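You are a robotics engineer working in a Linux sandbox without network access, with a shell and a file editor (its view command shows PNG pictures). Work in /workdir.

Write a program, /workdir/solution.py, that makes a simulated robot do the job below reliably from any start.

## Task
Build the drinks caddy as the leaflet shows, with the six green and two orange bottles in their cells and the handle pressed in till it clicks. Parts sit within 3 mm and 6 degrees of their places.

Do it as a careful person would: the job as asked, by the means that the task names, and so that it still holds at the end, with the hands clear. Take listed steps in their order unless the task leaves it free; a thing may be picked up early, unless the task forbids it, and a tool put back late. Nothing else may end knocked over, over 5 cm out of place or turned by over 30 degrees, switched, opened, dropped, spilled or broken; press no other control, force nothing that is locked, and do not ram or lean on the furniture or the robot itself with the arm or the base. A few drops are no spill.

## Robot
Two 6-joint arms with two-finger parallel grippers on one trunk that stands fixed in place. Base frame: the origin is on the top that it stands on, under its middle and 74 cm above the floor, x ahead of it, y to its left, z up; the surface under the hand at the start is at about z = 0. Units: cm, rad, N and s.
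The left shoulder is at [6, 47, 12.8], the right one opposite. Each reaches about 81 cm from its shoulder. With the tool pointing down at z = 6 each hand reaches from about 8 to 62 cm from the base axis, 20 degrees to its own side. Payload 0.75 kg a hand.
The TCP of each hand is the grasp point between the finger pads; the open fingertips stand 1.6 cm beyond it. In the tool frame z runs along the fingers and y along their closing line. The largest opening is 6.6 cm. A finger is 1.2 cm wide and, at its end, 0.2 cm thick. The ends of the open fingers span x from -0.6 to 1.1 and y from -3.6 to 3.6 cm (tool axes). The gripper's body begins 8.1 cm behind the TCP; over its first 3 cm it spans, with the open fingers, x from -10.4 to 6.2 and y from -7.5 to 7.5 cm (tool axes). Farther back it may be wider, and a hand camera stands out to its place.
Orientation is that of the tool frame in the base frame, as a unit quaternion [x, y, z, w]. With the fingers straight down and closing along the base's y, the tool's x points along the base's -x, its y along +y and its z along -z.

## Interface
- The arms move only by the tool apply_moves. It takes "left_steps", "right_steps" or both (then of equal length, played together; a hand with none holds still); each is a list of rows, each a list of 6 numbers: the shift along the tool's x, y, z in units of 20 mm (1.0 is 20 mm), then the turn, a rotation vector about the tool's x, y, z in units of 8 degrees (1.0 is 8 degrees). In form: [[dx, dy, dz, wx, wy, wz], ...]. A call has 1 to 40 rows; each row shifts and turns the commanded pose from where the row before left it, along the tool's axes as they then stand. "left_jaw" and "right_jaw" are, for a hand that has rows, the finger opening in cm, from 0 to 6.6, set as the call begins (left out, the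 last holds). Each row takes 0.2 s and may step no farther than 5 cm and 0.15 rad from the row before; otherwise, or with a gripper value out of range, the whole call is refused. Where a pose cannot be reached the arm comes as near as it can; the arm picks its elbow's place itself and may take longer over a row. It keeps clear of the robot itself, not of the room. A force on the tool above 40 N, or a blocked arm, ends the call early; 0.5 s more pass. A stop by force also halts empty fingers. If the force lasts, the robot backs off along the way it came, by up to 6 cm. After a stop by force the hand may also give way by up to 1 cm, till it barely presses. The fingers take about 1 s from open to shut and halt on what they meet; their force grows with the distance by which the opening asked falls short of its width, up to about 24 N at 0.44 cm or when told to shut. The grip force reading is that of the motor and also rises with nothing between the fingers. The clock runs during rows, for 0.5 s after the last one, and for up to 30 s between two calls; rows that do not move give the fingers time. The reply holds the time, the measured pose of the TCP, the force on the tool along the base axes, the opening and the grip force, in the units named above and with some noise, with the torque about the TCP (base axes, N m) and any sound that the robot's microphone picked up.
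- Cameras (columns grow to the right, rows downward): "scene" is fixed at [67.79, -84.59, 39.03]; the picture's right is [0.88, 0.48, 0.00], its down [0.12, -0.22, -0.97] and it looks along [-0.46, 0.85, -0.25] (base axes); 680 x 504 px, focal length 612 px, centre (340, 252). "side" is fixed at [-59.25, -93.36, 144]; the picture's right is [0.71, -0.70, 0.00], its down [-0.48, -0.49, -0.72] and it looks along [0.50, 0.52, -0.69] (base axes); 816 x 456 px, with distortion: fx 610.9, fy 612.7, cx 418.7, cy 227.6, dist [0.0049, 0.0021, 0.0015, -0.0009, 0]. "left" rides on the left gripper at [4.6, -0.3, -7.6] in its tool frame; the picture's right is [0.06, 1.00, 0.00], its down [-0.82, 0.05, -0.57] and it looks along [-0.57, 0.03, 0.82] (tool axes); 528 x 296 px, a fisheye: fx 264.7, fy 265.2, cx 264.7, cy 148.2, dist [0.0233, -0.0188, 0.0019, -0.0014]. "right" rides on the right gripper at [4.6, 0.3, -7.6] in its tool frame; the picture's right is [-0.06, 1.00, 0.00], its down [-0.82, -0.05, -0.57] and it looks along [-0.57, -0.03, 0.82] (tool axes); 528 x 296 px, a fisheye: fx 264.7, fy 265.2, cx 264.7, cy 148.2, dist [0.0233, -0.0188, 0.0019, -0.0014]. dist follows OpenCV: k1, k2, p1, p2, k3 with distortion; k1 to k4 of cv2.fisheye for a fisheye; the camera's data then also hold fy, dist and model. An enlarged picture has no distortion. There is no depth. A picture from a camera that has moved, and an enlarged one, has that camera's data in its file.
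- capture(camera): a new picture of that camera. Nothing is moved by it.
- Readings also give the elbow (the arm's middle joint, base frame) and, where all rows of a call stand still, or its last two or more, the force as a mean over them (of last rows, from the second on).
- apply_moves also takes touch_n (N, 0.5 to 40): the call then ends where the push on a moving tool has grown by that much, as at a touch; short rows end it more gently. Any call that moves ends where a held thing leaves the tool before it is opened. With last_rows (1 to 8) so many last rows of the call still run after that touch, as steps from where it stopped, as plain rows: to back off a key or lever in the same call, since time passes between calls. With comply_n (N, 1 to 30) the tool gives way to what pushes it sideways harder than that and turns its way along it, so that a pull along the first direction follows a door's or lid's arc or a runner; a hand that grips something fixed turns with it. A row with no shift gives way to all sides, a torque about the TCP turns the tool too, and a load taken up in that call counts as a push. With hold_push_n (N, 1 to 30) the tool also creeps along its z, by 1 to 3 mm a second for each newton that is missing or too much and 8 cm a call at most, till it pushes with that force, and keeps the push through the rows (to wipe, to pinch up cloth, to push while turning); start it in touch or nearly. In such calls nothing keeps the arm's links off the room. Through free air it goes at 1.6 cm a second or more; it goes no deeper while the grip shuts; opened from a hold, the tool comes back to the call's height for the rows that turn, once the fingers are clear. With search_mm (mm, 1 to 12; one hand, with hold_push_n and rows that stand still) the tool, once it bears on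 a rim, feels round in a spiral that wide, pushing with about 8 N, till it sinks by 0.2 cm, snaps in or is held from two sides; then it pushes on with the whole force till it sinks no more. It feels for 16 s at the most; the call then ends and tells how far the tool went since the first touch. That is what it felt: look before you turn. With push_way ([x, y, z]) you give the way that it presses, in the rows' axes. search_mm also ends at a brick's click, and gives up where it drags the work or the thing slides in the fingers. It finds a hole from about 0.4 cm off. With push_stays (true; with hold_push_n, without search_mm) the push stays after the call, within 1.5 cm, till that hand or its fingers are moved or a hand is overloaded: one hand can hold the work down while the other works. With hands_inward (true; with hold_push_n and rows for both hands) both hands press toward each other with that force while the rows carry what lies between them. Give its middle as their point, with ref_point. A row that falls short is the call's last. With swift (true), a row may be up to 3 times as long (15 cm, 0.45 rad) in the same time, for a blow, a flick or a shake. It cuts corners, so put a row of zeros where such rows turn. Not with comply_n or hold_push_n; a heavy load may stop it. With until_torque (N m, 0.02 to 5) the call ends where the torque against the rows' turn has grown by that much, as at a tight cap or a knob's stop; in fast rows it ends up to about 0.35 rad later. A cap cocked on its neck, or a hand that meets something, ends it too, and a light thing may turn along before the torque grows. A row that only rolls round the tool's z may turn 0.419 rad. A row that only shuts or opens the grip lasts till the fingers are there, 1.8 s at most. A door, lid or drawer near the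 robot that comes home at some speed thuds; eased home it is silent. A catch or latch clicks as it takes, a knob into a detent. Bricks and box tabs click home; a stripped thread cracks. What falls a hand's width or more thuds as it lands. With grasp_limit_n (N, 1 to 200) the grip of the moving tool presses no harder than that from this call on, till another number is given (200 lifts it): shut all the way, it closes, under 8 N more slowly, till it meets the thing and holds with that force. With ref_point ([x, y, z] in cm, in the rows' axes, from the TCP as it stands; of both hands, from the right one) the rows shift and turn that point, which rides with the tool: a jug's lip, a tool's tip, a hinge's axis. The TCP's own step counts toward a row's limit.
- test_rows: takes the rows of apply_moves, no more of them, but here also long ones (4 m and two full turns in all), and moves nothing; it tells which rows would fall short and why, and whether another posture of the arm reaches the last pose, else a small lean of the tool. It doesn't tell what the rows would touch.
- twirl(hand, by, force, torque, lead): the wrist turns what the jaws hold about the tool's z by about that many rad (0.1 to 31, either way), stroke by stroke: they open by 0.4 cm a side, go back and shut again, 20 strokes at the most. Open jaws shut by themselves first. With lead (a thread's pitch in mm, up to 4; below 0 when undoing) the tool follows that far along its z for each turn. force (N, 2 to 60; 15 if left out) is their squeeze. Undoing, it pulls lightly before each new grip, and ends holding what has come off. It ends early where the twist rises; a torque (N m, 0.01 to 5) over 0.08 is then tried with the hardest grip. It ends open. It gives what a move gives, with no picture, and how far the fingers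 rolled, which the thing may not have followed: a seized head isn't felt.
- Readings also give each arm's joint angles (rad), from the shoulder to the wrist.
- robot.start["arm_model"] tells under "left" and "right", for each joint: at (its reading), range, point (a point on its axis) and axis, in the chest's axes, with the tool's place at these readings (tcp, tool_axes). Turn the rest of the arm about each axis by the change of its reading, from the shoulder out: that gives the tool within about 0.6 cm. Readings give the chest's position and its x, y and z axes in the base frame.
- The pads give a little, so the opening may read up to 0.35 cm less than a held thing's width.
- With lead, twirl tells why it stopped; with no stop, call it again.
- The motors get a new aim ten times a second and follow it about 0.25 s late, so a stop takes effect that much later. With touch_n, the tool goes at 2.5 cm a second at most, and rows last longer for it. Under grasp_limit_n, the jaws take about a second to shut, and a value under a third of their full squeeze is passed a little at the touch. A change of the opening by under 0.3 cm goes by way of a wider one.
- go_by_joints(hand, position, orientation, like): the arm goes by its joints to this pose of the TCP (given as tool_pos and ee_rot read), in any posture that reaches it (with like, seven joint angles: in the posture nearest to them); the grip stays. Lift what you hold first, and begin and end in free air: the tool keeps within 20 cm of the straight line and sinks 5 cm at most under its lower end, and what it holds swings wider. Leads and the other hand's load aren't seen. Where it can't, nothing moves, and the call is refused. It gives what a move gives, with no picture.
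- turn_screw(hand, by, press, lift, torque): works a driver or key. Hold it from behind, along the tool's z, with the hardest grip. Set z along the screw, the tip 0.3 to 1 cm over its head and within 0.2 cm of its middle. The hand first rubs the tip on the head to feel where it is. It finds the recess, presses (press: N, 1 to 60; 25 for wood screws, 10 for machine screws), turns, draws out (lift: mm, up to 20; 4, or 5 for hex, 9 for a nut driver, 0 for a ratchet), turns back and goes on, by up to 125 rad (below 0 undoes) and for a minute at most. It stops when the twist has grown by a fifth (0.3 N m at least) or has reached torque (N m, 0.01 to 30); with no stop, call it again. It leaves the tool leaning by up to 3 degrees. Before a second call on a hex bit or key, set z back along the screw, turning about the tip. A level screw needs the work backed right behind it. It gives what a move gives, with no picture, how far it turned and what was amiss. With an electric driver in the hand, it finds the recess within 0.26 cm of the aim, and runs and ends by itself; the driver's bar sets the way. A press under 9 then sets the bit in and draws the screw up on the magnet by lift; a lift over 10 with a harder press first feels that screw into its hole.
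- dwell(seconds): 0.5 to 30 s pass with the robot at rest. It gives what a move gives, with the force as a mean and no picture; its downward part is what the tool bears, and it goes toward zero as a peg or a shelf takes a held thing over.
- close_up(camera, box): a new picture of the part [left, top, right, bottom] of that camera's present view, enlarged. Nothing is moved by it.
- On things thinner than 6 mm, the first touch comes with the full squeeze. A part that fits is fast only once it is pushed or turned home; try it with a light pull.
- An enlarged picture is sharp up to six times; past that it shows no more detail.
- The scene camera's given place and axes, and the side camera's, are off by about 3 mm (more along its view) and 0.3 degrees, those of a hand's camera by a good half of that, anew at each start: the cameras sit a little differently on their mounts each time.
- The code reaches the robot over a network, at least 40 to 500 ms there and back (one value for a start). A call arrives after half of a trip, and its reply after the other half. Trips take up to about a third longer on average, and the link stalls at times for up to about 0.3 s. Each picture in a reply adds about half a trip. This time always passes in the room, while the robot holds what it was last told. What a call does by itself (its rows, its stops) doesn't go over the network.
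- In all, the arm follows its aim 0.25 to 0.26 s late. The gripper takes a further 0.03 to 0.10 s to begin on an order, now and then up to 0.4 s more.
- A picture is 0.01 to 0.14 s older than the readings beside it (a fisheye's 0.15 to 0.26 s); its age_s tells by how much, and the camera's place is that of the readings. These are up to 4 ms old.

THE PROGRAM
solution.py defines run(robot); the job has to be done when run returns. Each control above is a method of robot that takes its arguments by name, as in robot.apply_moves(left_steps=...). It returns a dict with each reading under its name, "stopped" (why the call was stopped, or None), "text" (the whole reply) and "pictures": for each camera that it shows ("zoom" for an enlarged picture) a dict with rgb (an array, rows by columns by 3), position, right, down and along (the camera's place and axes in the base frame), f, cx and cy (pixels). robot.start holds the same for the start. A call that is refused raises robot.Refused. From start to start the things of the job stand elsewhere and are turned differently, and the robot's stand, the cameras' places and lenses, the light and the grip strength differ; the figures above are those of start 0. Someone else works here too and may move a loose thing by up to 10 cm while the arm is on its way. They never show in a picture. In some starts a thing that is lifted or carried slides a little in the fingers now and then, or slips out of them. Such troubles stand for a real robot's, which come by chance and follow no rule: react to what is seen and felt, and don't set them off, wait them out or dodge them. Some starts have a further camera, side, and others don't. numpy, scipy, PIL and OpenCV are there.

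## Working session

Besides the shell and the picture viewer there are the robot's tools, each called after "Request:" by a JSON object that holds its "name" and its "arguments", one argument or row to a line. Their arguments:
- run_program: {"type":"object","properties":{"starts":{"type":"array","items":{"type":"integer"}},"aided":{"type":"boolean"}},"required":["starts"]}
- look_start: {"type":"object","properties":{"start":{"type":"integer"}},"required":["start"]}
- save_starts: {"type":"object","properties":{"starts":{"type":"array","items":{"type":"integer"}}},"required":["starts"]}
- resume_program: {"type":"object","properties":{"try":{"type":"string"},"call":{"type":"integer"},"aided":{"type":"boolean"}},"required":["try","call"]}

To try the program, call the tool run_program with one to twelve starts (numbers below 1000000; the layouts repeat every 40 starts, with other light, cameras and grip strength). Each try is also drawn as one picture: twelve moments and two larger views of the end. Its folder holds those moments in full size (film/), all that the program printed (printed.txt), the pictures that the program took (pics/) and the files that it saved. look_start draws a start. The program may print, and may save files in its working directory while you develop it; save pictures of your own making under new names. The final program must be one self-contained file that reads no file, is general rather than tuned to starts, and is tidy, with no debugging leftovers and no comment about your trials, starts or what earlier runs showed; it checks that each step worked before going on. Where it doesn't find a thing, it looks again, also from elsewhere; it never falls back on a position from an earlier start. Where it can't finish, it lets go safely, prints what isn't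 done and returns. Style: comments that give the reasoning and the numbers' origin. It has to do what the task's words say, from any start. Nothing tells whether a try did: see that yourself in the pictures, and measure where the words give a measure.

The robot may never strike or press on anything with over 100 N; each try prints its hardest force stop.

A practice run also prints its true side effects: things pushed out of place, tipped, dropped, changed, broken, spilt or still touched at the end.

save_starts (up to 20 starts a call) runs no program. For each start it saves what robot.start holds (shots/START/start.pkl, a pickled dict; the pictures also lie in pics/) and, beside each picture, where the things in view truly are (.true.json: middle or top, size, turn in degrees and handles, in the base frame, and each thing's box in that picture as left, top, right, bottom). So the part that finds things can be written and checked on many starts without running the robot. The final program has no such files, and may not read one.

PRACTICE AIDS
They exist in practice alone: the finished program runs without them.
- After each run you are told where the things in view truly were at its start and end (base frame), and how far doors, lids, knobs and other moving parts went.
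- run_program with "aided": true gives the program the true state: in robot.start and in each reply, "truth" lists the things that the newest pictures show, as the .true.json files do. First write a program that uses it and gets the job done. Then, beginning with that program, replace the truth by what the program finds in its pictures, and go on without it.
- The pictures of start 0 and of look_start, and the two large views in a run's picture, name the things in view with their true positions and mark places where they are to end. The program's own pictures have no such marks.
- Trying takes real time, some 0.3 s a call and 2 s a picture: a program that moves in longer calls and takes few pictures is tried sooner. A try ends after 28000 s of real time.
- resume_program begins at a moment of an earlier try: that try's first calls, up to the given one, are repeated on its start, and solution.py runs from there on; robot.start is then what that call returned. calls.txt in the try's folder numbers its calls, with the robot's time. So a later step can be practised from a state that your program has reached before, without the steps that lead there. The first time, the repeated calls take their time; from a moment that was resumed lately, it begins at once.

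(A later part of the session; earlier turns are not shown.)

```bash
cd /workdir && cat src/d_arm.py src/f_motion.py
```

```text
# --------------------------------------------------------------------------
# The arms' kinematics and bulk
# --------------------------------------------------------------------------

class Kinematics:
    """A waist, a shoulder, an elbow and a ball wrist (roll, pitch, roll), taken from the arm model.

    Places count from the shoulder. Angles are those of the readings without the
    unused third one, with the left arm's mirrored joints counted like the right's.
    """

    USED = [0, 1, 3, 4, 5, 6]

    def __init__(self, model, chest):
        points = np.array(model["point"])[self.USED] + chest
        self.shoulder = points[1]
        self.upper, self.fore = norm(points[2] - points[1]), norm(points[4] - points[2])
        self.hand = norm(np.array(model["tcp"]) + chest - points[4])
        mirror = np.sign(model["axis"][0][2])
        self.signs = np.array([mirror, 1, 1, mirror, 1, mirror])
        at = self.angles(model["at"])
        upper = turn(-at[0] * Z) @ (points[2] - points[1])
        self.crook = np.arctan2(upper[0], upper[2]) - at[1]     # the elbow sits ahead of the upper arm
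        self.limits = np.array(model["range"])[self.USED]
        # The robot won't quite straighten its elbow, and the rolls of a straight wrist would spin.
        self.limits[2, 0], self.limits[4, 0] = self.crook + 0.2, 0.2

    def angles(self, reading):
        return np.array(reading)[self.USED] * self.signs

    def slack(self, angles):
        """How far the nearest joint limit is; below 0, the angles are out of reach."""
        return np.minimum(angles - self.limits[:, 0], self.limits[:, 1] - angles).min(-1)

    def solve(self, tool):
        """Joint angles for a tool pose, or for each of many."""
        wrist = tool[..., :3, 3] - self.hand * tool[..., :3, 2]
        span = norm(wrist, axis=-1)
        waist, line = np.arctan2(wrist[..., 1], wrist[..., 0]), np.arccos(wrist[..., 2] / span)
        gap = self.upper ** 2 - self.fore ** 2
        upper = line - np.arccos(np.clip((span ** 2 + gap) / (2 * self.upper * span), -1, 1))
        fore = line + np.arccos(np.clip((span ** 2 - gap) / (2 * self.fore * span), -1, 1))
        bend = turn_about(Y, -fore) @ turn_about(Z, -waist) @ tool[..., :3, :3]
        return np.stack([waist, upper - self.crook, fore - upper + self.crook,
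                         np.arctan2(bend[..., 1, 2], bend[..., 0, 2]), np.arccos(np.clip(bend[..., 2, 2], -1, 1)),
                         np.arctan2(bend[..., 2, 1], -bend[..., 2, 0])], axis=-1)

    def chain(self, angles):
        """The tool's pose, a point on each joint's axis, and the axes."""
        lengths = (0, self.upper, self.fore, 0, self.hand, 0)
        angles = angles + np.array([0, self.crook, -self.crook, 0, 0, 0])
        frame, place, points, axes = np.eye(3), np.zeros_like(angles[..., :3]), [], []
        for angle, axis, length in zip(angles.T, (Z, Y, Y, Z, Y, Z), lengths):
            frame = frame @ turn_about(axis, angle)
            points.append(place)
            axes.append(frame @ axis)
            place = place + length * frame[..., 2]
        return pose(place, frame), np.array(points), np.array(axes)

    def jacobian(self, angles):
        """The tool's twist, in its own axes, for each joint's turn."""
        tool, points, axes = self.chain(angles)
        return np.c_[np.cross(axes, tool[:3, 3] - points) @ tool[:3, :3], axes @ tool[:3, :3]].T


# The gripper as balls (x, y, z, radius) in the tool frame, measured in pictures.
FINGER_BALLS = np.array([           # y counts from the finger's inner face
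    (-0.1, 0.15, 1.3, 0.35), (0.5, 0.15, 1.3, 0.35), (-0.4, 0.35, 0.5, 0.5), (0.55, 0.4, 0.5, 0.55),
    (-0.6, 0.65, -0.6, 0.75), (0.65, 0.7, -0.6, 0.8), (-0.9, 1.0, -2.0, 1.1), (0.7, 1.15, -2.0, 1.1),
    (-1.2, 1.4, -3.7, 1.4), (0.95, 1.6, -3.7, 1.4), (-1.5, 1.6, -5.6, 1.7), (1.2, 1.9, -5.4, 1.7)])
HAND_BALLS = np.array(
    [(-0.5, y, -8.9, 2.3) for y in (-6, -3, 0, 3, 6)]                           # the fingers' rail
    + [(5.05, 0, -8.6, 1.7), (3.0, 0, -10.0, 1.8), (-1.7, 0, -12.0, 3.8),       # camera, its bracket, motor
       (-7.2, 0, -12.6, 2.9), (-10.0, 0, -12.0, 3.0),                           # second camera
       (0, 0, -16.3, 4.0), (0, 0, -20.0, 4.2)])                                 # wrist


def hand_balls(opening):
    finger = FINGER_BALLS + (0, opening / 2, 0, 0)
    return np.vstack([finger, finger * (1, -1, 1, 1), HAND_BALLS])


# --------------------------------------------------------------------------
# Moving an arm
# --------------------------------------------------------------------------

OPEN = 6.6
# How far each joint stays behind its command, fitted to readings: through friction, and through
# weight for each cm of the hand's lever about it. The shoulder's friction grows with its load.
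FRICTION_LAG = np.array([0.0045, 0.0, 0.0065, 0.0025, 0.0025, 0.003])
SAG = np.array([0, 4.4, 3.0, 6.0, 4.0, 0]) * 1e-4
SAG_A_KILO = np.array([0, 4.0, 2.0, 14.0, 10.0, 0]) * 1e-4
LAG_A_SAG = np.array([0, 0.52, 0.05, 0, 0, 0])
JOINT_SLACK = 0.05              # room kept to the joint limits, for that lag and for sag
BRISK, CAREFUL, SLOW = 3.5, 1.2, 0.4        # cm a row at the fastest point of a move


class Trouble(Exception):
    """A step did not work out."""


class Arm:
    def __init__(self, robot, side, estimator):
        self.robot, self.side = robot, side
        self.kinematics = Kinematics(robot.start["arm_model"][side], np.array(robot.start["chest position"]))
        self.tool = Tool(estimator, self.kinematics)
        self.held = None
        self.hold = Node(estimator, pose(), evenly(0, 0), self.tool)    # how the held thing has slid
        self.read(robot.start)
        self.opening = OPEN
        self.command = self.tool.angles
        self.bias = np.zeros(6)         # command less reading, beyond the expected sag and friction
        self.lead = np.zeros(6)         # which way each joint last turned

    def read(self, reply):
        # The tool's pose is read more finely than the joints are.
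        self.tool.read(self.kinematics.solve(pose(reply[self.side + "_tool_pos"] - self.kinematics.shoulder,
                                                  Rotation.from_quat(reply[self.side + "_ee_rot"]).as_matrix())))
        self.width = reply[self.side + "_width"]
        self.force = np.array(reply[self.side + "_ft_force"])

    def solve(self, tools):
        """The readings at which the tool truly has these poses."""
        return self.kinematics.solve(inverse(self.tool.parent.pose) @ tools) - self.tool.offsets

    def reaches(self, angles, spare=0.0):
        return self.kinematics.slack(angles) > JOINT_SLACK + spare

    def balls(self, angles=None, opening=None, load=None):
        """The arm as balls, for each row of angles; load is more balls, in the tool frame."""
        angles = np.atleast_2d(self.tool.angles if angles is None else angles)
        tool, points, axes = self.kinematics.chain(angles + self.tool.offsets)
        hand = hand_balls(self.width if opening is None else opening)
        hand = hand if load is None else np.vstack([hand, load])
        elbow, wrist = points[2][:, None], points[4][:, None]
        corner = 0.96 * elbow - self.kinematics.crook * np.cross(axes[1][:, None], elbow)
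        share = np.arange(1, 8)[:, None] / 7
        centres = np.hstack([apply(tool, hand[:, :3]), wrist + share * (elbow - wrist), share[2:] * corner])
        radii = np.r_[hand[:, 3], [3.8] * 6, 4.6, [3.2] * 4, 4.0]       # forearm to elbow, upper arm to its corner
        return np.dstack([apply(self.tool.parent.pose, centres), np.broadcast_to(radii, centres.shape[:2])])

    def load(self):
        """The held thing's balls in the tool frame."""
        if self.held:
            return moved_balls(self.hold.local @ self.held.local, self.held.shape.balls)
        return None

    def holding_at(self, frame):
        """The tool pose that gives the held thing this pose."""
        return frame @ inverse(self.hold.local @ self.held.local)

    def timing(self, first, last, pace):
        """Shares of the way from one posture to another, one a row, easing in and out."""
        tools = self.kinematics.chain(np.linspace(first, last, 9))[0]
        length = 8 * norm(np.diff(tools[:, :3, 3], axis=0), axis=1).max()
        swing = 8 * norm(turn_vector(inverse(tools[:-1, :3, :3]) @ tools[1:, :3, :3]), axis=1).max()
        # A turn counts at a lever of 32 cm, which keeps brisk rows under the limit of 0.15 rad.
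        count = 1 + int(np.pi / 2 * max(length, 32 * swing, 25 * np.abs(last - first).max()) / pace)
        return (1 - np.cos(np.pi * np.arange(1, count + 1) / count)) / 2

    def begin(self, tool):
        """A first move, to a pose given outright: the rows count from the last pose commanded, which no reading tells."""
        self.command = self.solve(tool)
        given = shifted(self.kinematics.chain(self.command)[0], self.kinematics.shoulder)
        self.read(self.robot.go_by_joints(hand=self.side, position=given[:3, 3].tolist(),
                                          orientation=Rotation.from_matrix(given[:3, :3]).as_quat().tolist(),
                                          like=self.robot.start[self.side + "_joint angles"]))

    def follow(self, postures, pace):
        """Goes through postures by the joints, slowing at each so that no corner is cut."""
        ends = [self.tool.angles] + list(postures)
        self.play(np.vstack([a + self.timing(a, b, pace)[:, None] * (b - a) for a, b in zip(ends, ends[1:])]))

    def glide(self, tool, pace=CAREFUL, free=True):
        """Takes the tool straight to a pose; free tells that it will touch nothing there."""
        shares = self.timing(self.tool.angles, self.solve(tool), pace)
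        path = self.solve(np.array([blend(self.tool.pose, tool, share) for share in shares]))
        jump = np.abs(np.diff(path, axis=0, prepend=[self.tool.angles])).max()
        if not self.reaches(path, -0.6 * JOINT_SLACK).all() or jump > 0.5:
            raise Trouble("the %s arm can't reach that far" % self.side)
        return self.play(path, free)

    def settle(self, tool, tolerance, tries=4):
        """Repeats a short move till the readings show the tool there."""
        for _ in range(tries):
            miss = twist_of(inverse(tool) @ self.tool.pose)
            note('  settle', miss[:3], miss[3:] / DEG)  #DEV
            if norm(miss[:3]) < tolerance and norm(miss[3:]) < tolerance / 12:
                break
            self.glide(tool, SLOW)

    def sway(self, path, extent, reach):
        """Adds to a path a wiggle of the held thing's foot, along and across it, by the joints that bear no weight."""
        rows, light = np.arange(1, len(path) + 1), [0, 3, 4, 5]
        shifts = np.c_[extent[0] * np.sin(rows * np.pi / 2), extent[1] * np.sin(rows * np.pi / 3), np.zeros((len(rows), 4))]
        jacobian = adjoint(inverse(self.hold.local @ self.held.local)) @ self.tool.own_jacobian()
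        jacobian = (jacobian * np.array([[1], [1], [1], [3], [reach], [reach]]))[:, light]
        path[:, light] += shifts @ jacobian @ inverse(jacobian.T @ jacobian + np.diag([200, 25, 25, 25]))
        return path

    def play(self, path, free=True):
        """Makes the readings follow a path: each joint's command leads it by its sag and friction."""
        tools, points, axes = self.kinematics.chain(path)
        hand, load = (np.cross(axes, tools[:, :3, 3] - back * tools[:, :3, 2] - points)[..., 2].T for back in (10, 0))
        sags = hand * SAG + load * SAG_A_KILO * (self.held.handling.mass if self.held else 0)
        commands = []
        for step, angles, sag in zip(np.diff(path, axis=0, prepend=[self.tool.angles]), path, sags):
            self.lead = np.clip(self.lead + step / 0.0015, -1, 1)
            commands.append(angles + sag + self.bias + self.lead * (FRICTION_LAG + LAG_A_SAG * np.abs(sag)))
        travel = np.abs(path[-1] - self.tool.angles)
        reply = self.send(commands + commands[-1:])     # a still row, as pictures are a little old
        self.lead *= 0.5
        if free:
            self.bias += 0.3 * (path[-1] - self.tool.angles)
        # The offsets drift a little with the posture.
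        self.tool.loosen(np.full(6, 0.0003 + 0.002 * np.sqrt(min(travel.max(), 1.0))))
        return reply

    def send(self, commands):
        """Sends joint commands as rows, and returns the last reply."""
        for first in range(0, len(commands), 40):
            batch = commands[first:first + 40]
            tools = self.kinematics.chain(np.array([self.command] + batch))[0]
            rows = [(twist_of(step) / evenly(2.0, 8 * DEG)).tolist() for step in inverse(tools[:-1]) @ tools[1:]]
            reply = self.robot.apply_moves(**{self.side + "_steps": rows, self.side + "_jaw": self.opening})
            self.read(reply)
            self.command = batch[-1]
            if reply["stopped"] or "out of reach" in reply["text"]:
                # The robot now counts its rows from where the tool has got to.
                self.command = self.tool.angles
                note('STOP', reply['text'])  #DEV
                raise Trouble("the %s arm stopped: %s" % (self.side, reply["stopped"] or "out of reach"))
        return reply

    def set_jaws(self, opening):
        """Opens or shuts the fingers; the still rows outlast their delay and their second of travel."""
        self.opening = opening
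        self.send([self.command] * 6)
```

```bash
cd /workdir && cat src/e_estimate.py src/g_world.py
```

```text
# --------------------------------------------------------------------------
# One Kalman filter holds everything uncertain: where the things are, where
# the cameras sit, and how the arms differ from their readings. Every outline
# matched in a picture thus also calibrates the arm that carries the camera.
# --------------------------------------------------------------------------

class Estimator:
    def __init__(self):
        self.nodes, self.covariance = [], np.zeros((0, 0))

    def enrol(self, node):
        self.nodes.append(node)
        self.covariance = np.pad(self.covariance, (0, 6))
        return slice(6 * len(self.nodes) - 6, 6 * len(self.nodes))

    def snapshot(self):
        return self.covariance.copy(), [dict(vars(node)) for node in self.nodes]

    def restore(self, snapshot):
        self.covariance = snapshot[0].copy()
        for node, state in zip(self.nodes, snapshot[1]):
            vars(node).update(state)

    def relation(self, viewer, node):
        """A node's pose in a viewer's frame, that pose's Jacobian and its covariance."""
        placed = inverse(viewer.pose) @ node.pose
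        jacobian = node.jacobian() - adjoint(inverse(placed)) @ viewer.jacobian()
        return placed, jacobian, jacobian @ self.covariance @ jacobian.T

    def update(self, viewer, node, match):
        """Takes in a match; iterated, since the first corrections are some degrees."""
        done = np.zeros(len(self.covariance))
        for _ in range(3):
            placed, jacobian, spread = self.relation(viewer, node)
            gap = twist_of(inverse(match.placed) @ placed) - jacobian @ done
            gain = self.covariance @ jacobian.T @ inverse(np.eye(6) + match.information @ spread)
            step = gain @ (match.pull - match.information @ gap) - done
            for other in self.nodes:
                other.correct(step[other.slot])
            done += step
        left = self.covariance - gain @ match.information @ jacobian @ self.covariance
        self.covariance = (left + left.T) / 2


class Node:
    """A pose relative to a parent; its error is a twist in its own axes."""

    def __init__(self, estimator, local, sigma, parent=None):
        self.estimator, self.slot = estimator, estimator.enrol(self)
        self.reset(local, sigma, parent)

    def reset(self, local, sigma, parent=None):
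        self.local, self.parent = local, parent
        self.estimator.covariance[self.slot] = self.estimator.covariance[:, self.slot] = 0
        self.loosen(sigma)

    def loosen(self, sigma):
        self.estimator.covariance[self.slot, self.slot] += np.diag(np.square(sigma))

    @property
    def pose(self):
        return self.parent.pose @ self.local if self.parent else self.local

    def jacobian(self):
        """How the pose's twist depends on the filter's state."""
        if self.parent:
            out = adjoint(inverse(self.local)) @ self.parent.jacobian()
        else:
            out = np.zeros((6, len(self.estimator.covariance)))
        out[:, self.slot] = self.own_jacobian()
        return out

    def own_jacobian(self):
        return np.eye(6)

    def correct(self, step):
        self.local = self.local @ twist_pose(step)


class Tool(Node):
    """The tool's true pose; its six errors are the offsets of the joints from their readings."""

    def __init__(self, estimator, kinematics):
        # The tool lies 2 to 6 degrees off its reading, mostly through the wrist.
        shoulder = Node(estimator, pose(kinematics.shoulder), evenly(0.4, 0.006))
        super().__init__(estimator, None, (0.015, 0.012, 0.012, 0.045, 0.04, 0.05), shoulder)
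        self.kinematics, self.angles, self.offsets = kinematics, np.zeros(6), np.zeros(6)

    def read(self, angles):
        self.angles = angles
        self.local = self.kinematics.chain(angles + self.offsets)[0]

    def own_jacobian(self):
        return self.kinematics.jacobian(self.angles + self.offsets)

    def correct(self, step):
        self.offsets = self.offsets + step
        self.read(self.angles)


def evenly(shift, angle):
    """Uncertainty of a pose that is free in all ways."""
    return np.repeat((shift, angle), 3)


def standing(shift, yaw):
    """Uncertainty of a thing that stands on a level top."""
    return np.array((shift, shift, 0.02, 0.002, 0.002, yaw))


def gripped(shift, swing):
    """Uncertainty of a thing between flat pads that close along its y."""
    return np.array((shift, 0.04, shift, 0.008, swing, 0.008))


# --------------------------------------------------------------------------
# The world as the robot knows it: things, cameras and what is in the way
# --------------------------------------------------------------------------

# The robot's own fixed parts as balls: the two arm bases, and the mast that leans back between them.
FIXED_BALLS = np.array([(6, y, z, r) for y in (-47, 47) for z, r in ((1, 9.0), (11, 4.5))]
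                       + [(0, 0, 2, 6.0), (-0.5, 0, 8, 4.0)]
                       + [(-0.27 * (z - 6), 0, z, 3.0) for z in range(13, 80, 5)])


class Thing(Node):
    def __init__(self, estimator, name, shape):
        super().__init__(estimator, pose(), evenly(0, 0))
        self.name, self.shape = name, shape
        self.known = False

    def put(self, local, sigma, parent=None):
        self.reset(local, sigma, parent)
        self.known = True

    def points(self):
        return apply(self.pose, self.shape.balls[:, :3])

    def overlaps(self, points):
        """Whether a good share of the points lie within its bounds."""
        return (np.abs(apply(inverse(self.pose), points) - self.shape.middle) < self.shape.half).all(1).mean() > 0.25


def camera_pose(picture):
    axes = Rotation.from_matrix(np.c_[picture["right"], picture["down"], picture["along"]])
    return pose(picture["position"], axes.as_matrix())


class Camera(Node):
    def __init__(self, estimator, name, picture, arm):
        self.name, self.arm, self.lens = name, arm, Lens(picture)
        self.table_tints = []
        # The uncertainties are those stated for the cameras' mounts.
        if arm:
            super().__init__(estimator, inverse(arm.tool.pose) @ camera_pose(picture), evenly(0.15, 0.004), arm.tool)
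        else:
            super().__init__(estimator, camera_pose(picture), (0.35, 0.35, 0.8, 0.006, 0.006, 0.006))

    def learn_tint(self, picture):
        """Notes the table's tint: that of the lightest spots where the table lies between the arms."""
        spots = np.array(list(itertools.product(range(10, 50, 2), range(-46, 48, 2), [0])))
        pixels = self.lens.project(apply(inverse(camera_pose(picture)), spots))
        pixels = pixels[self.lens.shows(pixels)]
        if len(pixels):
            rgb = sample(cv2.blur(np.float32(picture["rgb"]), (3, 3)), pixels[None])[0]
            self.table_tints.append(tints(rgb[rgb.sum(1) >= 0.8 * np.percentile(rgb.sum(1), 90)]))


class View(Picture):
    """A picture, with how the arms stood when it was taken."""

    def __init__(self, picture, camera, arms):
        super().__init__(picture, np.median(np.vstack(camera.table_tints), axis=0))
        self.camera = camera
        self.postures = [arm.tool.angles for arm in arms]


class World:
    def __init__(self, robot):
        self.robot, self.estimator = robot, Estimator()
        self.arms = [Arm(robot, side, self.estimator) for side in ("left", "right")]
        sides = {arm.side: arm for arm in self.arms}
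        self.cameras = {name: Camera(self.estimator, name, picture, sides.get(name))
                        for name, picture in robot.start["pictures"].items()}
        self.fixed_cameras = [camera for camera in self.cameras.values() if not camera.arm]
        self.things = []
        self.caddy = self.add("caddy", caddy_shape())
        self.rack = self.add("divider holder", rack_shape())
        self.stand = self.add("handle holder", stand_shape())
        self.handle = self.add("handle", handle_shape())
        self.long = self.add("long divider", divider_shape(LONG_HALF, (-PITCH, 0, PITCH), True))
        self.shorts = [self.add("short divider", divider_shape(SHORT_HALF, (0,), False)) for _ in range(3)]
        self.greens = [self.add("green bottle", BottleShape("green")) for _ in range(6)]
        self.oranges = [self.add("orange bottle", BottleShape("orange")) for _ in range(2)]
        self.leaflet = self.add("leaflet", leaflet_shape())

    def add(self, name, shape):
        self.things.append(Thing(self.estimator, name, shape))
        return self.things[-1]

    def known(self, but=()):
        return [thing for thing in self.things if thing.known and thing not in but]

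    def other(self, arm):
        return self.arms[1 - self.arms.index(arm)]

    def robot_balls(self):
        return np.vstack([FIXED_BALLS] + [arm.balls()[0] for arm in self.arms])

    def gaps(self, balls, more_balls, but=(), floor=True):
        """Each ball's distance from the table, the walls, the things and some other balls."""
        centres, radii = balls[..., :3].reshape(-1, 3), balls[..., 3].ravel()
        things = self.known(but)
        # Walls stand close behind the table's far and left edges, so the room is
        # taken to end with the leaflet, the outermost thing, or just past the left arm's base.
        corner = np.maximum((72, 61), self.leaflet.points().max(0)[:2] + 1)
        others = np.vstack([FIXED_BALLS, more_balls])
        gaps = np.minimum(np.minimum(centres[:, 2] if floor else np.inf, (corner - centres[:, :2]).min(1)),
                          (cdist(centres, others[:, :3]) - others[:, 3]).min(1))
        for thing in things:
            local = apply(inverse(thing.pose), centres)
            near = (np.abs(local - thing.shape.middle) - thing.shape.half).max(1) < radii + 5
            gaps[near] = np.minimum(gaps[near], thing.shape.distance(local[near]))
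        return np.minimum(gaps - radii, 5).reshape(balls.shape[:-1])

    def hidden(self, eye, points, balls, but=()):
        """Which points the balls or the things hide from an eye."""
        centres, radii = balls[:, :3] - eye, balls[:, 3] + 0.1
        outside = norm(centres, axis=1) > radii
        along = unit(points - eye) @ centres[outside].T
        hidden = ((along > np.sqrt(((centres ** 2).sum(1) - radii ** 2)[outside]))
                  & (along < norm(points - eye, axis=1)[:, None])).any(1)
        for thing in self.known(but):
            back = inverse(thing.pose)
            hidden[~hidden] = thing.shape.hides(apply(back, eye), apply(back, points[~hidden]))
        return hidden

    def shoot(self, camera, points=None):
        """A new view; if points are given, enlarged round them, and None if they are out of sight."""
        box = None
        if points is not None:
            local = apply(inverse(camera.pose), points)
            pixels = camera.lens.project(local)
            seen = camera.lens.shows(pixels) & ~self.hidden(camera.pose[:3, 3], points, self.robot_balls(), self.things)
            if seen.mean() < 0.15:
                return None
            box = camera.lens.box_round(pixels[seen], 3.5 * camera.lens.focus[0] / np.median(norm(local[seen], axis=1)))
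        if box:
            picture = self.robot.close_up(camera=camera.name, box=box)["pictures"]["zoom"]
        else:
            picture = self.robot.capture(camera=camera.name)["pictures"][camera.name]
        return View(picture, camera, self.arms)

    @contextlib.contextmanager
    def as_in(self, view):
        """Reckons, for a while, with the arms where they were for an earlier view."""
        now = [arm.tool.angles for arm in self.arms]
        for arm, angles in zip(self.arms, view.postures):
            arm.tool.read(angles)
        try:
            yield
        finally:
            for arm, angles in zip(self.arms, now):
                arm.tool.read(angles)

    def hider(self, camera, thing):
        eye, frame, balls = camera.pose[:3, 3], thing.pose, self.robot_balls()
        return lambda points: self.hidden(eye, apply(frame, points), balls, [thing])

    def match(self, view, thing):
        with self.as_in(view):
            placed, _, spread = self.estimator.relation(view.camera, thing)
            return match_outline(view, thing.shape, placed, spread + np.diag(evenly(0.02, 0.001) ** 2),
                                 self.hider(view.camera, thing))

    def accept(self, view, thing, match):
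        with self.as_in(view):
            self.estimator.update(view.camera, thing, match)
```

```bash
cd /workdir && cat src/h_search.py src/i_plan.py
```

```text
# --------------------------------------------------------------------------
# Finding things: colours seen from many sides suggest places on the table,
# and a place is believed once the thing's outline fits there
# --------------------------------------------------------------------------

TABLE_GRID = np.stack(np.meshgrid(np.arange(-4.0, 84), np.arange(-72.0, 80), 0.0, indexing="ij"), -1)[:, :, 0]
GOOD_SUPPORT = 0.42             # true outlines get 0.5 to 0.9, false ones up to about 0.3


def colour_evidence(world, views, colour, points):
    """Near 1 where all views show the colour at the points, below 0 where some show the bare table."""
    suits = bare = 0
    for view in views:
        with world.as_in(view):
            pixels = view.lens.project(apply(inverse(view.camera.pose), points))
        shown = view.lens.shows(pixels)
        suits = suits + shown * sample(view.colours[colour], pixels)
        bare = bare + shown * sample(view.colours["table"], pixels)
    return (suits - 2 * bare) / (suits + 2 * bare + 1)


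def likely_places(world, views, colour, points, weights, yaws):
    """Yields the poses on the table that give these points the most evidence of a colour, best first."""
    layers = points[:, 2] // 3
    scores = np.zeros((len(yaws),) + TABLE_GRID.shape[:2])
    reach = int(norm(points[:, :2], axis=1).max()) + 1.5
    for layer in np.unique(layers):
        mine = layers == layer
        evidence = colour_evidence(world, views, colour, TABLE_GRID + points[mine, 2].mean() * Z)
        for score, yaw in zip(scores, yaws):
            x, y, _ = apply(flat_pose(0, 0, yaw), points[mine]).T
            kernel = np.histogram2d(x, y, np.arange(-reach, reach + 1), weights=weights[mine])[0]
            score += cv2.filter2D(evidence, -1, kernel / np.abs(weights).sum(), borderType=cv2.BORDER_CONSTANT)
    while scores.max() > 0.1:
        best, row, column = np.unravel_index(scores.argmax(), scores.shape)
        x, y, _ = TABLE_GRID[row, column]
        note('  place', colour, x, y, yaws[best] / DEG, scores.max())  #DEV
        yield flat_pose(x, y, yaws[best])
        alike = np.abs(wrap(yaws - yaws[best])) < 25 * DEG
        scores[alike[:, None, None] & (norm(TABLE_GRID - (x, y, 0), axis=2) < 3.5)] = -1


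def refine(world, views, things):
    """Fits things to views, the plainest sight first. Gives the outlines' mean support."""
    sights = []
    for view, thing in itertools.product(views, things):
        with world.as_in(view):
            placed = inverse(view.camera.pose) @ thing.pose
            sights.append((len(Trace(view.lens, thing.shape, placed, world.hider(view.camera, thing)).pixels), view, thing))
    found, total = 0.0, 10.0            # a few points alone prove nothing
    for count, view, thing in sorted(sights, key=lambda sight: -sight[0]):
        match = world.match(view, thing) if count >= 20 else None
        if match:
            found, total = found + match.support * match.count, total + match.count
            keep('match', view.camera.name, thing.name, match.support, match.count)  #DEV
            if match.support > GOOD_SUPPORT:
                world.accept(view, thing, match)
    return found / total


def find(world, views, things, contents=()):
    """Finds things of one kind standing on the table. contents are (part, pose, sigma) of what a holder holds."""
    shape, missing = things[0].shape, [thing for thing in things if not thing.known]
    points = np.vstack([shape.balls[:, :3]] + [apply(local, part.shape.balls[:, :3])
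                                               for part, local, _ in contents if part.shape.colour == shape.colour])
    yaws = np.arange(0, 2 * np.pi if contents else shape.period, 6 * DEG)
    places = likely_places(world, views, shape.colour, points, np.ones(len(points)), yaws)
    failures = 0
    while missing and failures < 6:
        place = next(places, None)
        if place is None:
            break
        if any(thing.overlaps(apply(place, points)) for thing in world.known([world.leaflet])):
            continue
        before = world.estimator.snapshot()
        missing[0].put(place, standing(1.2, 5 * DEG))
        for part, local, sigma in contents:
            part.put(local, sigma, missing[0])
        support = refine(world, views, missing[:1] + [part for part, _, _ in contents])
        note('  found?', missing[0].name, support, missing[0].pose[:3, 3], yaw_of(missing[0].pose) / DEG)  #DEV
        if support > 0.33:
            missing.pop(0)
        else:
            world.estimator.restore(before)
            failures += 1


def find_leaflet(world, views):
    """The leaflet is only an obstacle, so its colour places it well enough: white, with table before and beside it."""
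    sheet = [(19.3 * (z / 26.5 - 0.5), y, z) for y in range(-20, 21) for z in (1, 4)]
    around = [(-11.5, y, 0) for y in range(-20, 21)] + [(x, y, 0) for x in range(-10, 0) for y in (-25, -23, 23)]
    weights = np.r_[np.ones(len(sheet)), -np.ones(len(around))]
    places = likely_places(world, views, "white", np.array(sheet + around), weights, np.arange(-9, 10, 3) * DEG)
    place = next(places, None)
    if place is not None:
        world.leaflet.put(place, standing(0, 0))


def find_missing(world, views):
    """Looks for every thing whose place isn't known; the caddy first, as it calibrates the cameras best."""
    in_stand = [(world.handle, pose(BOARD * Z), (0.2, 0.05, 0.02, 0.015, 0.002, 0.005))]
    in_rack = [(plate, pose((0, y, BOARD)), (0.15, 0.05, 0.02, 0.02, 0.002, 0.008))
               for plate, y in zip([world.long] + world.shorts, RACK_PLACES)]
    for things, contents in (([world.caddy], []), ([world.stand], in_stand), ([world.rack], in_rack),
                             (world.greens, []), (world.oranges, [])):
        if not all(thing.known for thing in things):
            find(world, views, things, [entry for entry in contents if not entry[0].known])
    if not world.leaflet.known:
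        find_leaflet(world, views)


def track(world, views, thing, loose, sigmas):
    """Refits a thing that may have shifted at the loose node, and gives its outline's support.

    The sigmas widen; a wider one is believed only where it fits clearly better.
    """
    before, best, after = world.estimator.snapshot(), -1.0, None
    for sigma in sigmas:
        world.estimator.restore(before)
        loose.loosen(sigma)
        support = refine(world, views, [thing])
        note('  track', thing.name, sigma[0], support)  #DEV
        if support > best + 0.06:
            best, after = support, world.estimator.snapshot()
    world.estimator.restore(after)
    return best


# --------------------------------------------------------------------------
# Planning: ways through the clutter, grips, and posts to watch from
# --------------------------------------------------------------------------

LEVERS = np.array([45, 40, 35, 22, 22, 14])     # about how far a radian of each joint moves the hand, cm
NO_BALLS = np.zeros((0, 4))
BACK_OFF = pose(-5.0 * Z)                       # where the tool stands before a grip and after letting go


def effort(first, second):
    return norm((second - first) * LEVERS, axis=-1)


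def postures_near(arm, angles, count, spread, rng):
    """Postures above and around a given one; a held thing stays upright in them."""
    tool = arm.tool.parent.pose @ arm.kinematics.chain(angles + arm.tool.offsets)[0]
    inward = unit((arm.kinematics.shoulder - tool[:3, 3]) * (1, 1, 0))
    size, up, back, stray = rng.random((4, count, 1))
    shift = spread * size * (up * Z + 0.7 * back ** 2 * inward + 0.5 * stray * rng.normal(size=(count, 3)))
    near = arm.solve(pose(tool[:3, 3] + shift, turn(size * stray * rng.normal(size=(count, 1)) * Z) @ tool[:3, :3]))
    if not arm.held:
        near[::2] = (angles + spread * size * (0.5 * stray * rng.normal(size=(count, 6)) - np.eye(6)[1]) / LEVERS)[::2]
    return np.vstack([angles, near[arm.reaches(near)]])


def route(world, arm, goal):
    """Postures that lead to the goal by a short way with room to spare; None if there is no way."""
    ends, rng = np.array([arm.tool.angles, goal]), np.random.default_rng(0)
    others, load, opening = world.other(arm).balls()[0], arm.load(), max(arm.width, arm.opening)

    def room(angles):
        return world.gaps(arm.balls(angles, opening, load), others, [arm.held]).min(1)

    end_room = room(ends)

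    def cost(first, second):
        length = effort(first, second)
        path = np.linspace(first, second, 2 + int(length / 1.5))
        gaps = room(path)
        # Only next to an end may the way be as tight as that end is.
        if (gaps < np.minimum(0.8, (end_room - 0.25 + 0.05 * effort(path[:, None], ends)).min(1))).any():
            return np.inf
        strain = 2 * np.maximum(3.5 - gaps, 0) ** 2
        if arm.held:
            upright = (arm.kinematics.chain(path)[0] @ arm.held.local)[:, 2, 2]
            strain += 30 * np.maximum(0.95 - upright, 0)
        return length * (1 + strain.mean())

    for count, spread in ((40, 25), (160, 40)):
        outs, ins = (postures_near(arm, end, count, spread, rng) for end in ends)
        legs = np.add.outer([cost(ends[0], via) for via in outs], [cost(via, goal) for via in ins])
        legs[1:] += 4                   # each stop on the way costs a little
        legs[:, 1:] += 4
        bounds = legs + effort(outs[:, None], ins)
        best, vias = np.inf, None
        # Raised vias are likelier to see each other, so they are tried sooner.
        heights = np.add.outer(*(arm.kinematics.chain(side)[0][:, 2, 3] for side in (outs, ins)))
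        for index in np.r_[0, np.argsort(bounds, None)[:count], np.argsort(bounds - 3 * heights, None)[:2 * count]]:
            a, b = np.unravel_index(index, bounds.shape)
            if bounds[a, b] < best:
                total = legs[a, b] + cost(outs[a], ins[b])
                if total < best:
                    best, vias = total, [outs[a]] * bool(a) + [ins[b]] * bool(b) + [goal]
        if vias:
            note('  route', arm.side, len(vias), best, effort(*ends), end_room, min(room(np.linspace(a, b, 30)).min() for a, b in zip([ends[0]] + vias, vias)))  #DEV
            return vias
    return None


class Handling:
    """How a kind of part is held."""

    def __init__(self, grips, width, opening, lift, sway, mass):
        """grips: (place in the part, roll about its x, lean in the fingers' plane in degrees, cost)."""
        self.grips = np.array([pose(place, turn(roll * DEG * X) @ turn((180 - lean) * DEG * Y))
                               for place, roll, lean, _ in grips])
        self.costs = np.array([cost + (lean / 30) ** 2 for _, _, lean, cost in grips])
        self.width, self.opening, self.lift, self.sway, self.mass = width, opening, lift, sway, mass


# A plate pivots easily between the pads, and less so the deeper it is held. The short
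# dividers are held beside their middle, where the long one will cross.
LONG_HANDLING = Handling([((x, 0, z), 0, lean, 0.3 * abs(x) + 0.5 * (z - 3.2))
                          for x in (0, -3.2, 3.2) for z in (3.2, 5.5) for lean in range(-50, 51, 10)],
                         PLATE_THICKNESS, 2.8, 3.5, (0.15, 0.18), 0.06)
SHORT_HANDLING = Handling([((x, 0, z), 0, lean, abs(x) - 3 + z - 4.8)
                           for x in (-3, 3, -3.8, 3.8) for z in (4.8, 5.6, 6.4) for lean in range(-60, 61, 10)],
                          PLATE_THICKNESS, 2.8, 3.5, (0.15, 0.18), 0.03)
# A bottle hangs by its cap, which leaves room for the fingers among full cells.
BOTTLE_HANDLING = Handling([((0, 0, BOTTLE_HEIGHT - 0.6), 0, lean, 0.5 * (lean < 0))
                            for lean in range(-80, 81, 10)], 2 * CAP_RADIUS, 5.6, 3.0, (0.2, 0.2), 0.3)
# The handle is held in the middle of its bar, from above or, for more reach, from the side.
HANDLE_HANDLING = Handling([((x, 0, BAR_LEVEL), roll, lean, 1.0 * bool(roll) + (x / 2.5) ** 2) for x in (0, -2, 2, -4, 4, -6, 6)
                            for roll in (0, -90, 90) for lean in range(-70, 71, 10)], 1.8, 5.0, 5.0, (0.15, 0.18), 0.12)


def grip_costs(world, arm, part, frame, rise):
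    """How awkward each grip is on a part at this pose, and lifted from it by rise.

    Gives the costs and, for each, the best of the turns that leave the part looking the same.
    """
    handling = part.handling
    turns = flat_pose(0, 0, np.arange(0, 2 * np.pi - 0.01, part.shape.period))
    tools = ((frame @ turns)[:, None] @ handling.grips).reshape(-1, 4, 4)
    angles = np.array([arm.solve(station) for station in (tools, tools @ BACK_OFF, shifted(tools, rise * Z))])
    able = arm.reaches(angles, 0.04).all(0) & (np.ptp(angles, axis=0).max(1) < 1.0)
    costs = np.full(len(tools), np.inf)
    if able.any():
        angles = angles[:, able]
        balls = arm.balls(angles.reshape(-1, 6), handling.opening).reshape(3, able.sum(), -1, 4)
        gaps = world.gaps(balls, NO_BALLS, [part]).min(0)
        own = part.shape.distance(apply(inverse(frame), balls[0, ..., :3])) - balls[0, ..., 3]
        body = gaps[:, 2 * len(FINGER_BALLS):].min(1)
        strain = (np.maximum(3 - body, 0) ** 2 + 4 * np.maximum(1 - gaps.min(1), 0)
                  + 10 * np.maximum(0.35 - arm.kinematics.slack(angles).min(0), 0)
                  + 0.3 * np.abs(angles[0, :, 3]) + 0.15 * np.abs(angles[0, :, 5]))
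        costs[able] = np.where((np.minimum(gaps, own).min(1) > 0.2) & (body > 0.5), strain, np.inf)
    costs = costs.reshape(len(turns), -1)
    return costs.min(0), turns[costs.argmin(0)]


def pointing(bearing, lean):
    """Tool axes with the camera facing along a bearing and the fingers leaning that way from straight down."""
    return turn_about(Z, bearing) @ turn_about(Y, np.pi - lean)


def lookouts(world, arm, groups, busy, but):
    """Postures from which a hand's camera sees each group of points, best first.

    busy holds the other arm's balls at each station of its work, first where it is to be watched.
    """
    camera, target = world.cameras[arm.side], np.mean([points.mean(0) for points in groups], axis=0)
    toward = target - arm.kinematics.shoulder
    aside, slope, distance = np.array(list(itertools.product(
        np.arange(-75, 76, 15) * DEG, np.arange(20, 66, 15) * DEG, (32, 40, 50, 62)))).T
    # The view is widest 21 degrees off the fingers' axis, level with their tips.
    axes = pointing(np.arctan2(toward[1], toward[0]) + aside, (90 - 21) * DEG - slope)
    sight = axes @ turn(-21 * DEG * Y)[:, 2]
    angles = arm.solve(pose(target - distance[:, None] * sight - axes @ camera.local[:3, 3], axes))
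    angles = np.vstack([arm.tool.angles, angles[arm.reaches(angles, 0.05)]])
    balls = arm.balls(angles, OPEN)
    free = world.gaps(balls, np.vstack(busy) + (0, 0, 0, 3)).min(1) > 3
    eyes = arm.tool.parent.pose @ arm.kinematics.chain(angles + arm.tool.offsets)[0] @ camera.local
    scores = []
    for posture, eye, own in zip(angles[free], eyes[free], balls[free]):
        shares = [(camera.lens.shows(camera.lens.project(apply(inverse(eye), points)))
                   & ~world.hidden(eye[:3, 3], points, np.vstack([own, busy[0], FIXED_BALLS]), but)).mean()
                  for points in groups]
        scores.append(np.prod(shares) ** (1 / len(groups)) - 0.008 * norm(eye[:3, 3] - target)
                      - 0.01 * np.sqrt(effort(posture, arm.tool.angles)))
    note('  lookouts', len(scores), max(scores, default=-9.0))  #DEV
    return angles[free][np.argsort(scores)[::-1]]
```

```bash
cd /workdir && cat src/j_build.py; cat dev/build.py dev/log.py dev/ed.py
```

```text
# --------------------------------------------------------------------------
# The job
# --------------------------------------------------------------------------

# Where a hand looks round from, above everything on the table: distance from
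# its shoulder, and the bearings of the arm and of the camera toward the middle.
SURVEY_HEIGHT = 34
SURVEY = ((38, 55, 30), (27, 80, 75), (24, 40, 30), (11, 0, 80), (11, 0, 35), (11, 0, -5))


class Seat:
    """Where a part is to be set down: a pose in the caddy, or on the table, and how deep it goes in."""

    def __init__(self, parent, local, depth):
        self.parent, self.local, self.depth = parent, local, depth

    @property
    def pose(self):
        return self.parent.pose @ self.local if self.parent else self.local

    def turned(self, turning):
        return Seat(self.parent, self.local @ turning, self.depth)


class Move:
    """The best way for one arm to bring a part to a seat, from the grips' costs at both ends."""

    def __init__(self, arm, part, seat, taking, leaving):
        costs = part.handling.costs + taking[0] + leaving[0]
        best = costs.argmin()
        self.arm, self.part, self.cost = arm, part, costs[best]
        self.grip, self.turning = part.handling.grips[best], taking[1][best]
        self.place, self.seat = seat, seat.turned(leaving[1][best])

    def grip_pose(self):
        return self.part.pose @ self.turning @ self.grip


HOVER = 2.8                     # height over a seat's mouth at which a part is lined up


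class Builder:
    def __init__(self, robot):
        self.world = world = World(robot)
        for parts, handling in (([world.long], LONG_HANDLING), (world.shorts, SHORT_HANDLING), ([world.handle], HANDLE_HANDLING),
                                (world.greens + world.oranges, BOTTLE_HANDLING)):
            for part in parts:
                part.handling = handling

    # ---- looking

    def survey_postures(self, arm):
        inward = -np.sign(arm.kinematics.shoulder[1]) * DEG
        return [arm.kinematics.solve(pose(turn(inward * waist * Z) @ (reach, 0, SURVEY_HEIGHT - arm.kinematics.shoulder[2]),
                                          pointing(inward * bearing, 0.0))) for reach, waist, bearing in SURVEY]

    def survey(self):
        world, shots = self.world, []

        def capture(camera):
            picture = world.robot.capture(camera=camera.name)["pictures"][camera.name]
            camera.learn_tint(picture)
            shots.append((camera, picture, [arm.tool.angles for arm in world.arms]))

        for arm in world.arms:
            reach = (arm.tool.pose[:3, 3] - arm.kinematics.shoulder) * (1, 1, 0)
            arm.begin(shifted(arm.tool.pose, 3 * Z - 2 * unit(reach)))
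            arm.glide(shifted(arm.tool.pose, max(0, 31 - arm.tool.pose[2, 3]) * Z - unit(reach) * max(0, norm(reach) - 44)), BRISK)
        for arm in world.arms:
            for posture in self.survey_postures(arm):
                arm.follow([posture], BRISK)
                capture(world.cameras[arm.side])
        for camera in world.fixed_cameras:
            capture(camera)
        views = []
        for camera, picture, postures in shots:
            views.append(View(picture, camera, world.arms))
            views[-1].postures = postures
        find_missing(world, views)
        self.record('survey')  #DEV

    def record(self, what):  #DEV
        keep('state', what, [(t.name, t.known, t.pose) for t in self.world.things], {n: c.pose for n, c in self.world.cameras.items()}, self.world.robot_balls())  #DEV

    def views_of(self, points, cameras=None):
        views = [self.world.shoot(camera, points) for camera in cameras or self.world.cameras.values()]
        return [view for view in views if view]

    # ---- moving

    def travel(self, arm, goal):
        if effort(arm.tool.angles, goal) < 0.3:
            return
        if not arm.reaches(goal, -0.6 * JOINT_SLACK):
            raise Trouble("the %s arm can't reach that far" % arm.side)
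        vias = route(self.world, arm, goal)
        if not vias:
            raise Trouble("there is no free way for the %s arm" % arm.side)
        arm.follow(vias, BRISK)

    def park(self, arm):
        self.travel(arm, self.survey_postures(arm)[-2])

    def watch(self, move):
        """Posts the other hand where its camera will see the part over its seat."""
        world, arm, part = self.world, move.arm, move.part
        hover = shifted(move.seat.pose, (move.seat.depth + HOVER) * Z)
        stations = arm.solve(np.array([hover @ move.grip, move.seat.pose @ move.grip, move.grip_pose(),
                                       move.grip_pose() @ BACK_OFF]))
        stations = np.vstack([stations, np.linspace(stations[0], stations[3], 6)[1:-1], arm.tool.angles])
        busy = arm.balls(stations, part.handling.width, moved_balls(inverse(move.grip), part.shape.balls))
        groups = [apply(hover, part.shape.balls[:, :3]), world.caddy.points()[::6]]
        watcher = world.other(arm)
        watcher.opening = OPEN
        for posture in lookouts(world, watcher, groups, busy, [part, world.caddy])[:4]:
            with contextlib.suppress(Trouble):
                return self.travel(watcher, posture)
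        self.park(watcher)

    def take(self, move):
        world, arm, part = self.world, move.arm, move.part
        arm.opening = OPEN
        self.travel(arm, arm.solve(move.grip_pose() @ BACK_OFF))
        views = self.views_of(part.points())
        refine(world, views, [thing for thing in (world.caddy, part.parent) if thing])
        support = track(world, views, part, part, (standing(0.03, 0.002), standing(1.0, 0.1)))
        self.record('before ' + part.name)  #DEV
        if support < 0.3:
            raise Trouble("the %s isn't where it was" % part.name)
        arm.opening = part.handling.opening
        arm.glide(move.grip_pose() @ pose(-2.8 * Z))
        arm.glide(move.grip_pose())
        arm.settle(move.grip_pose(), 0.15)
        slid = twist_of(inverse(arm.tool.pose) @ move.grip_pose()) * (1, 0, 1, 0, 1, 0)
        arm.set_jaws(0.0)
        note('grip', part.name, arm.width, slid, twist_of(inverse(arm.tool.pose) @ move.grip_pose()))  #DEV
        if not -0.45 < arm.width - part.handling.width < 0.3:
            raise Trouble("the fingers missed the " + part.name)
        arm.hold.reset(twist_pose(slid), gripped(0.15, 0.02), arm.tool)
        part.put(inverse(move.grip), evenly(0, 0), arm.hold)
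        arm.held = part
        arm.glide(shifted(arm.tool.pose, part.handling.lift * Z))

    def check_load(self, arm, seat, nudge):
        """Measures the held part and the caddy against each other in all cameras."""
        world, part = self.world, arm.held
        views = self.views_of(np.vstack([part.points(), world.caddy.points()[::6]]) if seat.parent else part.points())
        if seat.parent:
            track(world, views, world.caddy, world.caddy, (standing(nudge, nudge / 12), standing(1.5, 0.1)))
        support = track(world, views, part, arm.hold, (gripped(0.05, 0.01), gripped(0.8, 0.15)))
        self.record('load ' + part.name)  #DEV
        note('  miss', self.miss(arm, seat), 'hold', twist_of(arm.hold.local) / evenly(1, DEG))  #DEV
        return support

    def miss(self, arm, seat):  #DEV
        return twist_of(inverse(seat.pose) @ arm.held.pose) / evenly(1, DEG)  #DEV

    def height(self, arm, seat):
        return (inverse(seat.pose) @ arm.held.pose)[2, 3]

    def lower(self, arm, seat, height, sway=False, free=False):
        """Lowers the held part to a height over its seat, and tells whether it got there unhindered."""
        part = arm.held
        if sway:
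            heights = np.linspace(self.height(arm, seat), height, 37)[1:, None]
            path = arm.solve(arm.holding_at(seat.pose @ pose(heights * Z)))
            reply = arm.play(arm.sway(path, part.handling.sway, part.shape.half[0]), free)
        else:
            reply = arm.glide(arm.holding_at(shifted(seat.pose, height * Z)), SLOW, free)
        note('  lower', height, self.miss(arm, seat), arm.force, [l for l in reply['text'].split('\n') if not l.startswith(('left', 'right', 'chest', 't:'))])  #DEV
        return self.height(arm, seat) - height < 1.0 and arm.force[2] < 7

    def insert(self, arm, seat):
        self.lower(arm, seat, seat.depth + HOVER - 0.6, free=True)
        self.lower(arm, seat, seat.depth + 1.0, free=True)
        self.check_load(arm, seat, 0.01)
        self.lower(arm, seat, seat.depth + 0.4, free=True)
        entered = min(seat.depth, RIM - FLOOR) - 1.2
        for height in np.arange(seat.depth - 0.5, entered - 0.5, -0.8):
            if not self.lower(arm, seat, height, sway=True):
                return False
        self.check_load(arm, seat, 0.1)
        if arm.held.pose[2, 2] < np.cos(3 * DEG):
            return False
        for height in np.r_[np.arange(height - 1.0, 0.3, -1.0), -0.2, -0.6, -0.9]:
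            if not self.lower(arm, seat, height):
                break
        return self.height(arm, seat) < 0.5

    def leave(self, move):
        world, arm, part, seat = self.world, move.arm, move.part, move.seat
        self.travel(arm, arm.solve(arm.holding_at(shifted(seat.pose, (seat.depth + HOVER) * Z))))
        for attempt in range(4):
            self.check_load(arm, seat, 0.2 if attempt else 0.03)
            if self.insert(arm, seat):
                break
            note('JAM', part.name)  #DEV
            self.check_load(arm, seat, 0.2)  #DEV
            if part is world.handle:  #DEV
                self.lower(arm, seat, self.miss(arm, seat)[2] - 1.0)  #DEV
                self.lower(arm, seat, self.miss(arm, seat)[2] - 1.6)  #DEV
                break  #DEV
            arm.glide(arm.holding_at(shifted(seat.pose, (seat.depth + HOVER) * Z)))
        else:
            raise Trouble("the %s won't go in" % part.name)
        self.check_load(arm, seat, 0.2)
        arm.set_jaws(part.handling.opening)
        arm.held = None
        if seat.parent:
            part.put(seat.local, (0.1, 0.1, 0.05, 0.015, 0.015, 0.005), seat.parent)
        else:
            part.put(flat_pose(*part.pose[:2, 3], 0), standing(0.4, 0))
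        arm.glide(arm.tool.pose @ BACK_OFF)

    def carry_out(self, move):
        note('MOVE', move.part.name, move.arm.side, move.cost, move.part.pose[:2, 3], move.seat.pose[:2, 3], move.grip[:3, 3], move.grip[:3, 2])  #DEV
        self.watch(move)
        self.take(move)
        self.leave(move)

    # ---- choosing

    def direct_moves(self, parts, seats):
        """For each part and seat, the better arm's move."""
        world = self.world
        taking = {(arm, part): grip_costs(world, arm, part, part.pose, part.handling.lift)
                  for arm in world.arms for part in parts}
        leaving = {(arm, seat): grip_costs(world, arm, parts[0], seat.pose, seat.depth + HOVER)
                   for arm in world.arms for seat in seats}
        moves = [[min((Move(arm, part, seat, taking[arm, part], leaving[arm, seat]) for arm in world.arms),
                      key=lambda move: move.cost) for seat in seats] for part in parts]
        return moves, taking, leaving

    def relay(self, parts, seats, taking, leaving):
        """The move that sets a bottle down on the table where an arm can go on with it to a seat."""
        world, options = self.world, []
        spots = TABLE_GRID[14:56:2, 40:104:2].reshape(-1, 3)
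        column = np.array([(0, 0, z, BOTTLE_RADIUS) for z in (3, 8, 14)])
        room = world.gaps(np.pad(spots, ((0, 0), (0, 1)))[:, None] + column, NO_BALLS, floor=False).min(1)
        stretch = np.max([norm(spots - arm.kinematics.shoulder * (1, 1, 0), axis=1) for arm in world.arms], axis=0)
        merit = np.where(room > 2, 2 * room - stretch, -np.inf)
        for _ in range(8):
            if np.isinf(merit.max()):
                break
            spot = Seat(None, pose(spots[merit.argmax()]), 0.0)
            merit[norm(spots - spot.pose[:3, 3], axis=1) < 7] = -np.inf
            there = {arm: grip_costs(world, arm, parts[0], spot.pose, parts[0].handling.lift) for arm in world.arms}
            onward = min(Move(arm, parts[0], seat, there[arm], leaving[arm, seat]).cost for arm, seat in leaving)
            for arm, part in taking:
                move = Move(arm, part, spot, taking[arm, part], there[arm])
                move.cost += onward
                options.append(move)
        return min(options, key=lambda move: move.cost, default=None)

    def next_move(self, parts, seats):
        moves, taking, leaving = self.direct_moves(parts, seats)
        costs = np.array([[move.cost for move in row] for row in moves])
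        bottles = parts[0].handling is BOTTLE_HANDLING
        limit = 8.0 if bottles else 50.0
        paired = [moves[a][b] for a, b in zip(*linear_sum_assignment(np.minimum(costs, limit))) if costs[a, b] < limit]
        note('costs', costs.min(1), costs.min(0))  #DEV
        if paired:
            # The seat farthest from its arm comes first, before nearer parts stand in the way.
            return max(paired, key=lambda move: norm(move.seat.pose[:3, 3] - move.arm.kinematics.shoulder))
        move = self.relay(parts, seats, taking, leaving) if bottles else None
        if not move or np.isinf(move.cost):
            raise Trouble("no arm can bring a %s to its place" % parts[0].name)
        return move

    def steps(self):
        world = self.world
        caddy = world.caddy
        end = 1 if caddy.pose[1, 0] < 0 else -1
        cells = [Seat(caddy, pose((end * x * PITCH, y * PITCH, FLOOR)), PLATE_HEIGHT)
                 for x in (-1.5, -0.5, 0.5, 1.5) for y in (-0.5, 0.5)]
        return [([world.long], [Seat(caddy, pose(FLOOR * Z), RIM - FLOOR)]),
                (list(world.shorts), [Seat(caddy, flat_pose(x, 0, np.pi / 2, FLOOR), RIM - FLOOR) for x in (-PITCH, 0, PITCH)]),
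                (list(world.greens), cells[:6]), (list(world.oranges), cells[6:]),
                ([world.handle], [Seat(caddy, pose(SOCKET_FLOOR * Z), SOCKET_TOP - SOCKET_FLOOR)])]

    def build(self):
        self.survey()
        for parts, seats in self.steps():
            while parts:
                move = self.next_move(parts, seats)
                self.carry_out(move)
                if move.place in seats:
                    parts.remove(move.part)
                    seats.remove(move.place)
        for arm in self.world.arms:
            self.park(arm)


def run(robot):
    try:
        Builder(robot).build()
    except Trouble as trouble:
        print("Not done:", trouble)
"""build.py [final | dev EXTRA.py ...]"""
import sys,glob,re
src=''.join(open(f).read() for f in sorted(glob.glob('/workdir/src/*.py')))
if sys.argv[1]=='final':
    src=''.join(l for l in src.splitlines(True) if not l.rstrip().endswith('#DEV'))
else:
    src+='\n'+open('/workdir/dev/log.py').read()
    for f in sys.argv[2:]: src+='\n'+open(f).read()
    src+='''
_run=run
def run(robot):
    global _robot
    _robot=robot=Logged(robot)
    try: _run(robot)
    except BaseException:
        import traceback;note(traceback.format_exc());raise
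    finally: robot.save()
'''
open('/workdir/solution.py','w').write(src)
print(len(src.splitlines()),'lines')
import pickle as _pickle
_notes=[];_kept=[];_robot=None
def note(*a):
    with np.printoptions(precision=2,suppress=True,linewidth=200):
        _notes.append('[%d] '%(len(_robot.log)-1 if _robot else 0)+' '.join('%.2f'%x if isinstance(x,(float,np.floating)) else str(x) for x in a))
def keep(*a): _kept.append((len(_robot.log)-1 if _robot else 0,)+a)
class Logged:
    """Development only: records every call and reply."""
    def __init__(s,robot):
        s._r=robot;s.start=robot.start;s.Refused=robot.Refused;s.log=[('start',{},s._slim(robot.start))]
    def _slim(s,r):
        r=dict(r);r['pictures']={k:{a:b for a,b in v.items() if a!='rgb'} for k,v in r.get('pictures',{}).items()};return r
    def __getattr__(s,n):
        def f(**k):
            r=getattr(s._r,n)(**k);s.log.append((n,k,s._slim(r)));return r
        return f
    def save(s):
        _pickle.dump(s.log,open('log.pkl','wb'));_pickle.dump(_kept,open('kept.pkl','wb'));open('notes.txt','w').write('\n'.join(_notes)+'\n')
def sub(f,a,b,n=1):
    import glob
    f=glob.glob('/workdir/src/'+f+'*')[0];s=open(f).read();assert a in s,(f,a);open(f,'w').write(s.replace(a,b) if n==0 else s.replace(a,b,n))
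def between(f,a,z,b):
    import glob
    f=glob.glob('/workdir/src/'+f+'*')[0];s=open(f).read();i=s.index(a);j=s.index(z,i) if z else len(s);open(f,'w').write(s[:i]+b+s[j:])
```

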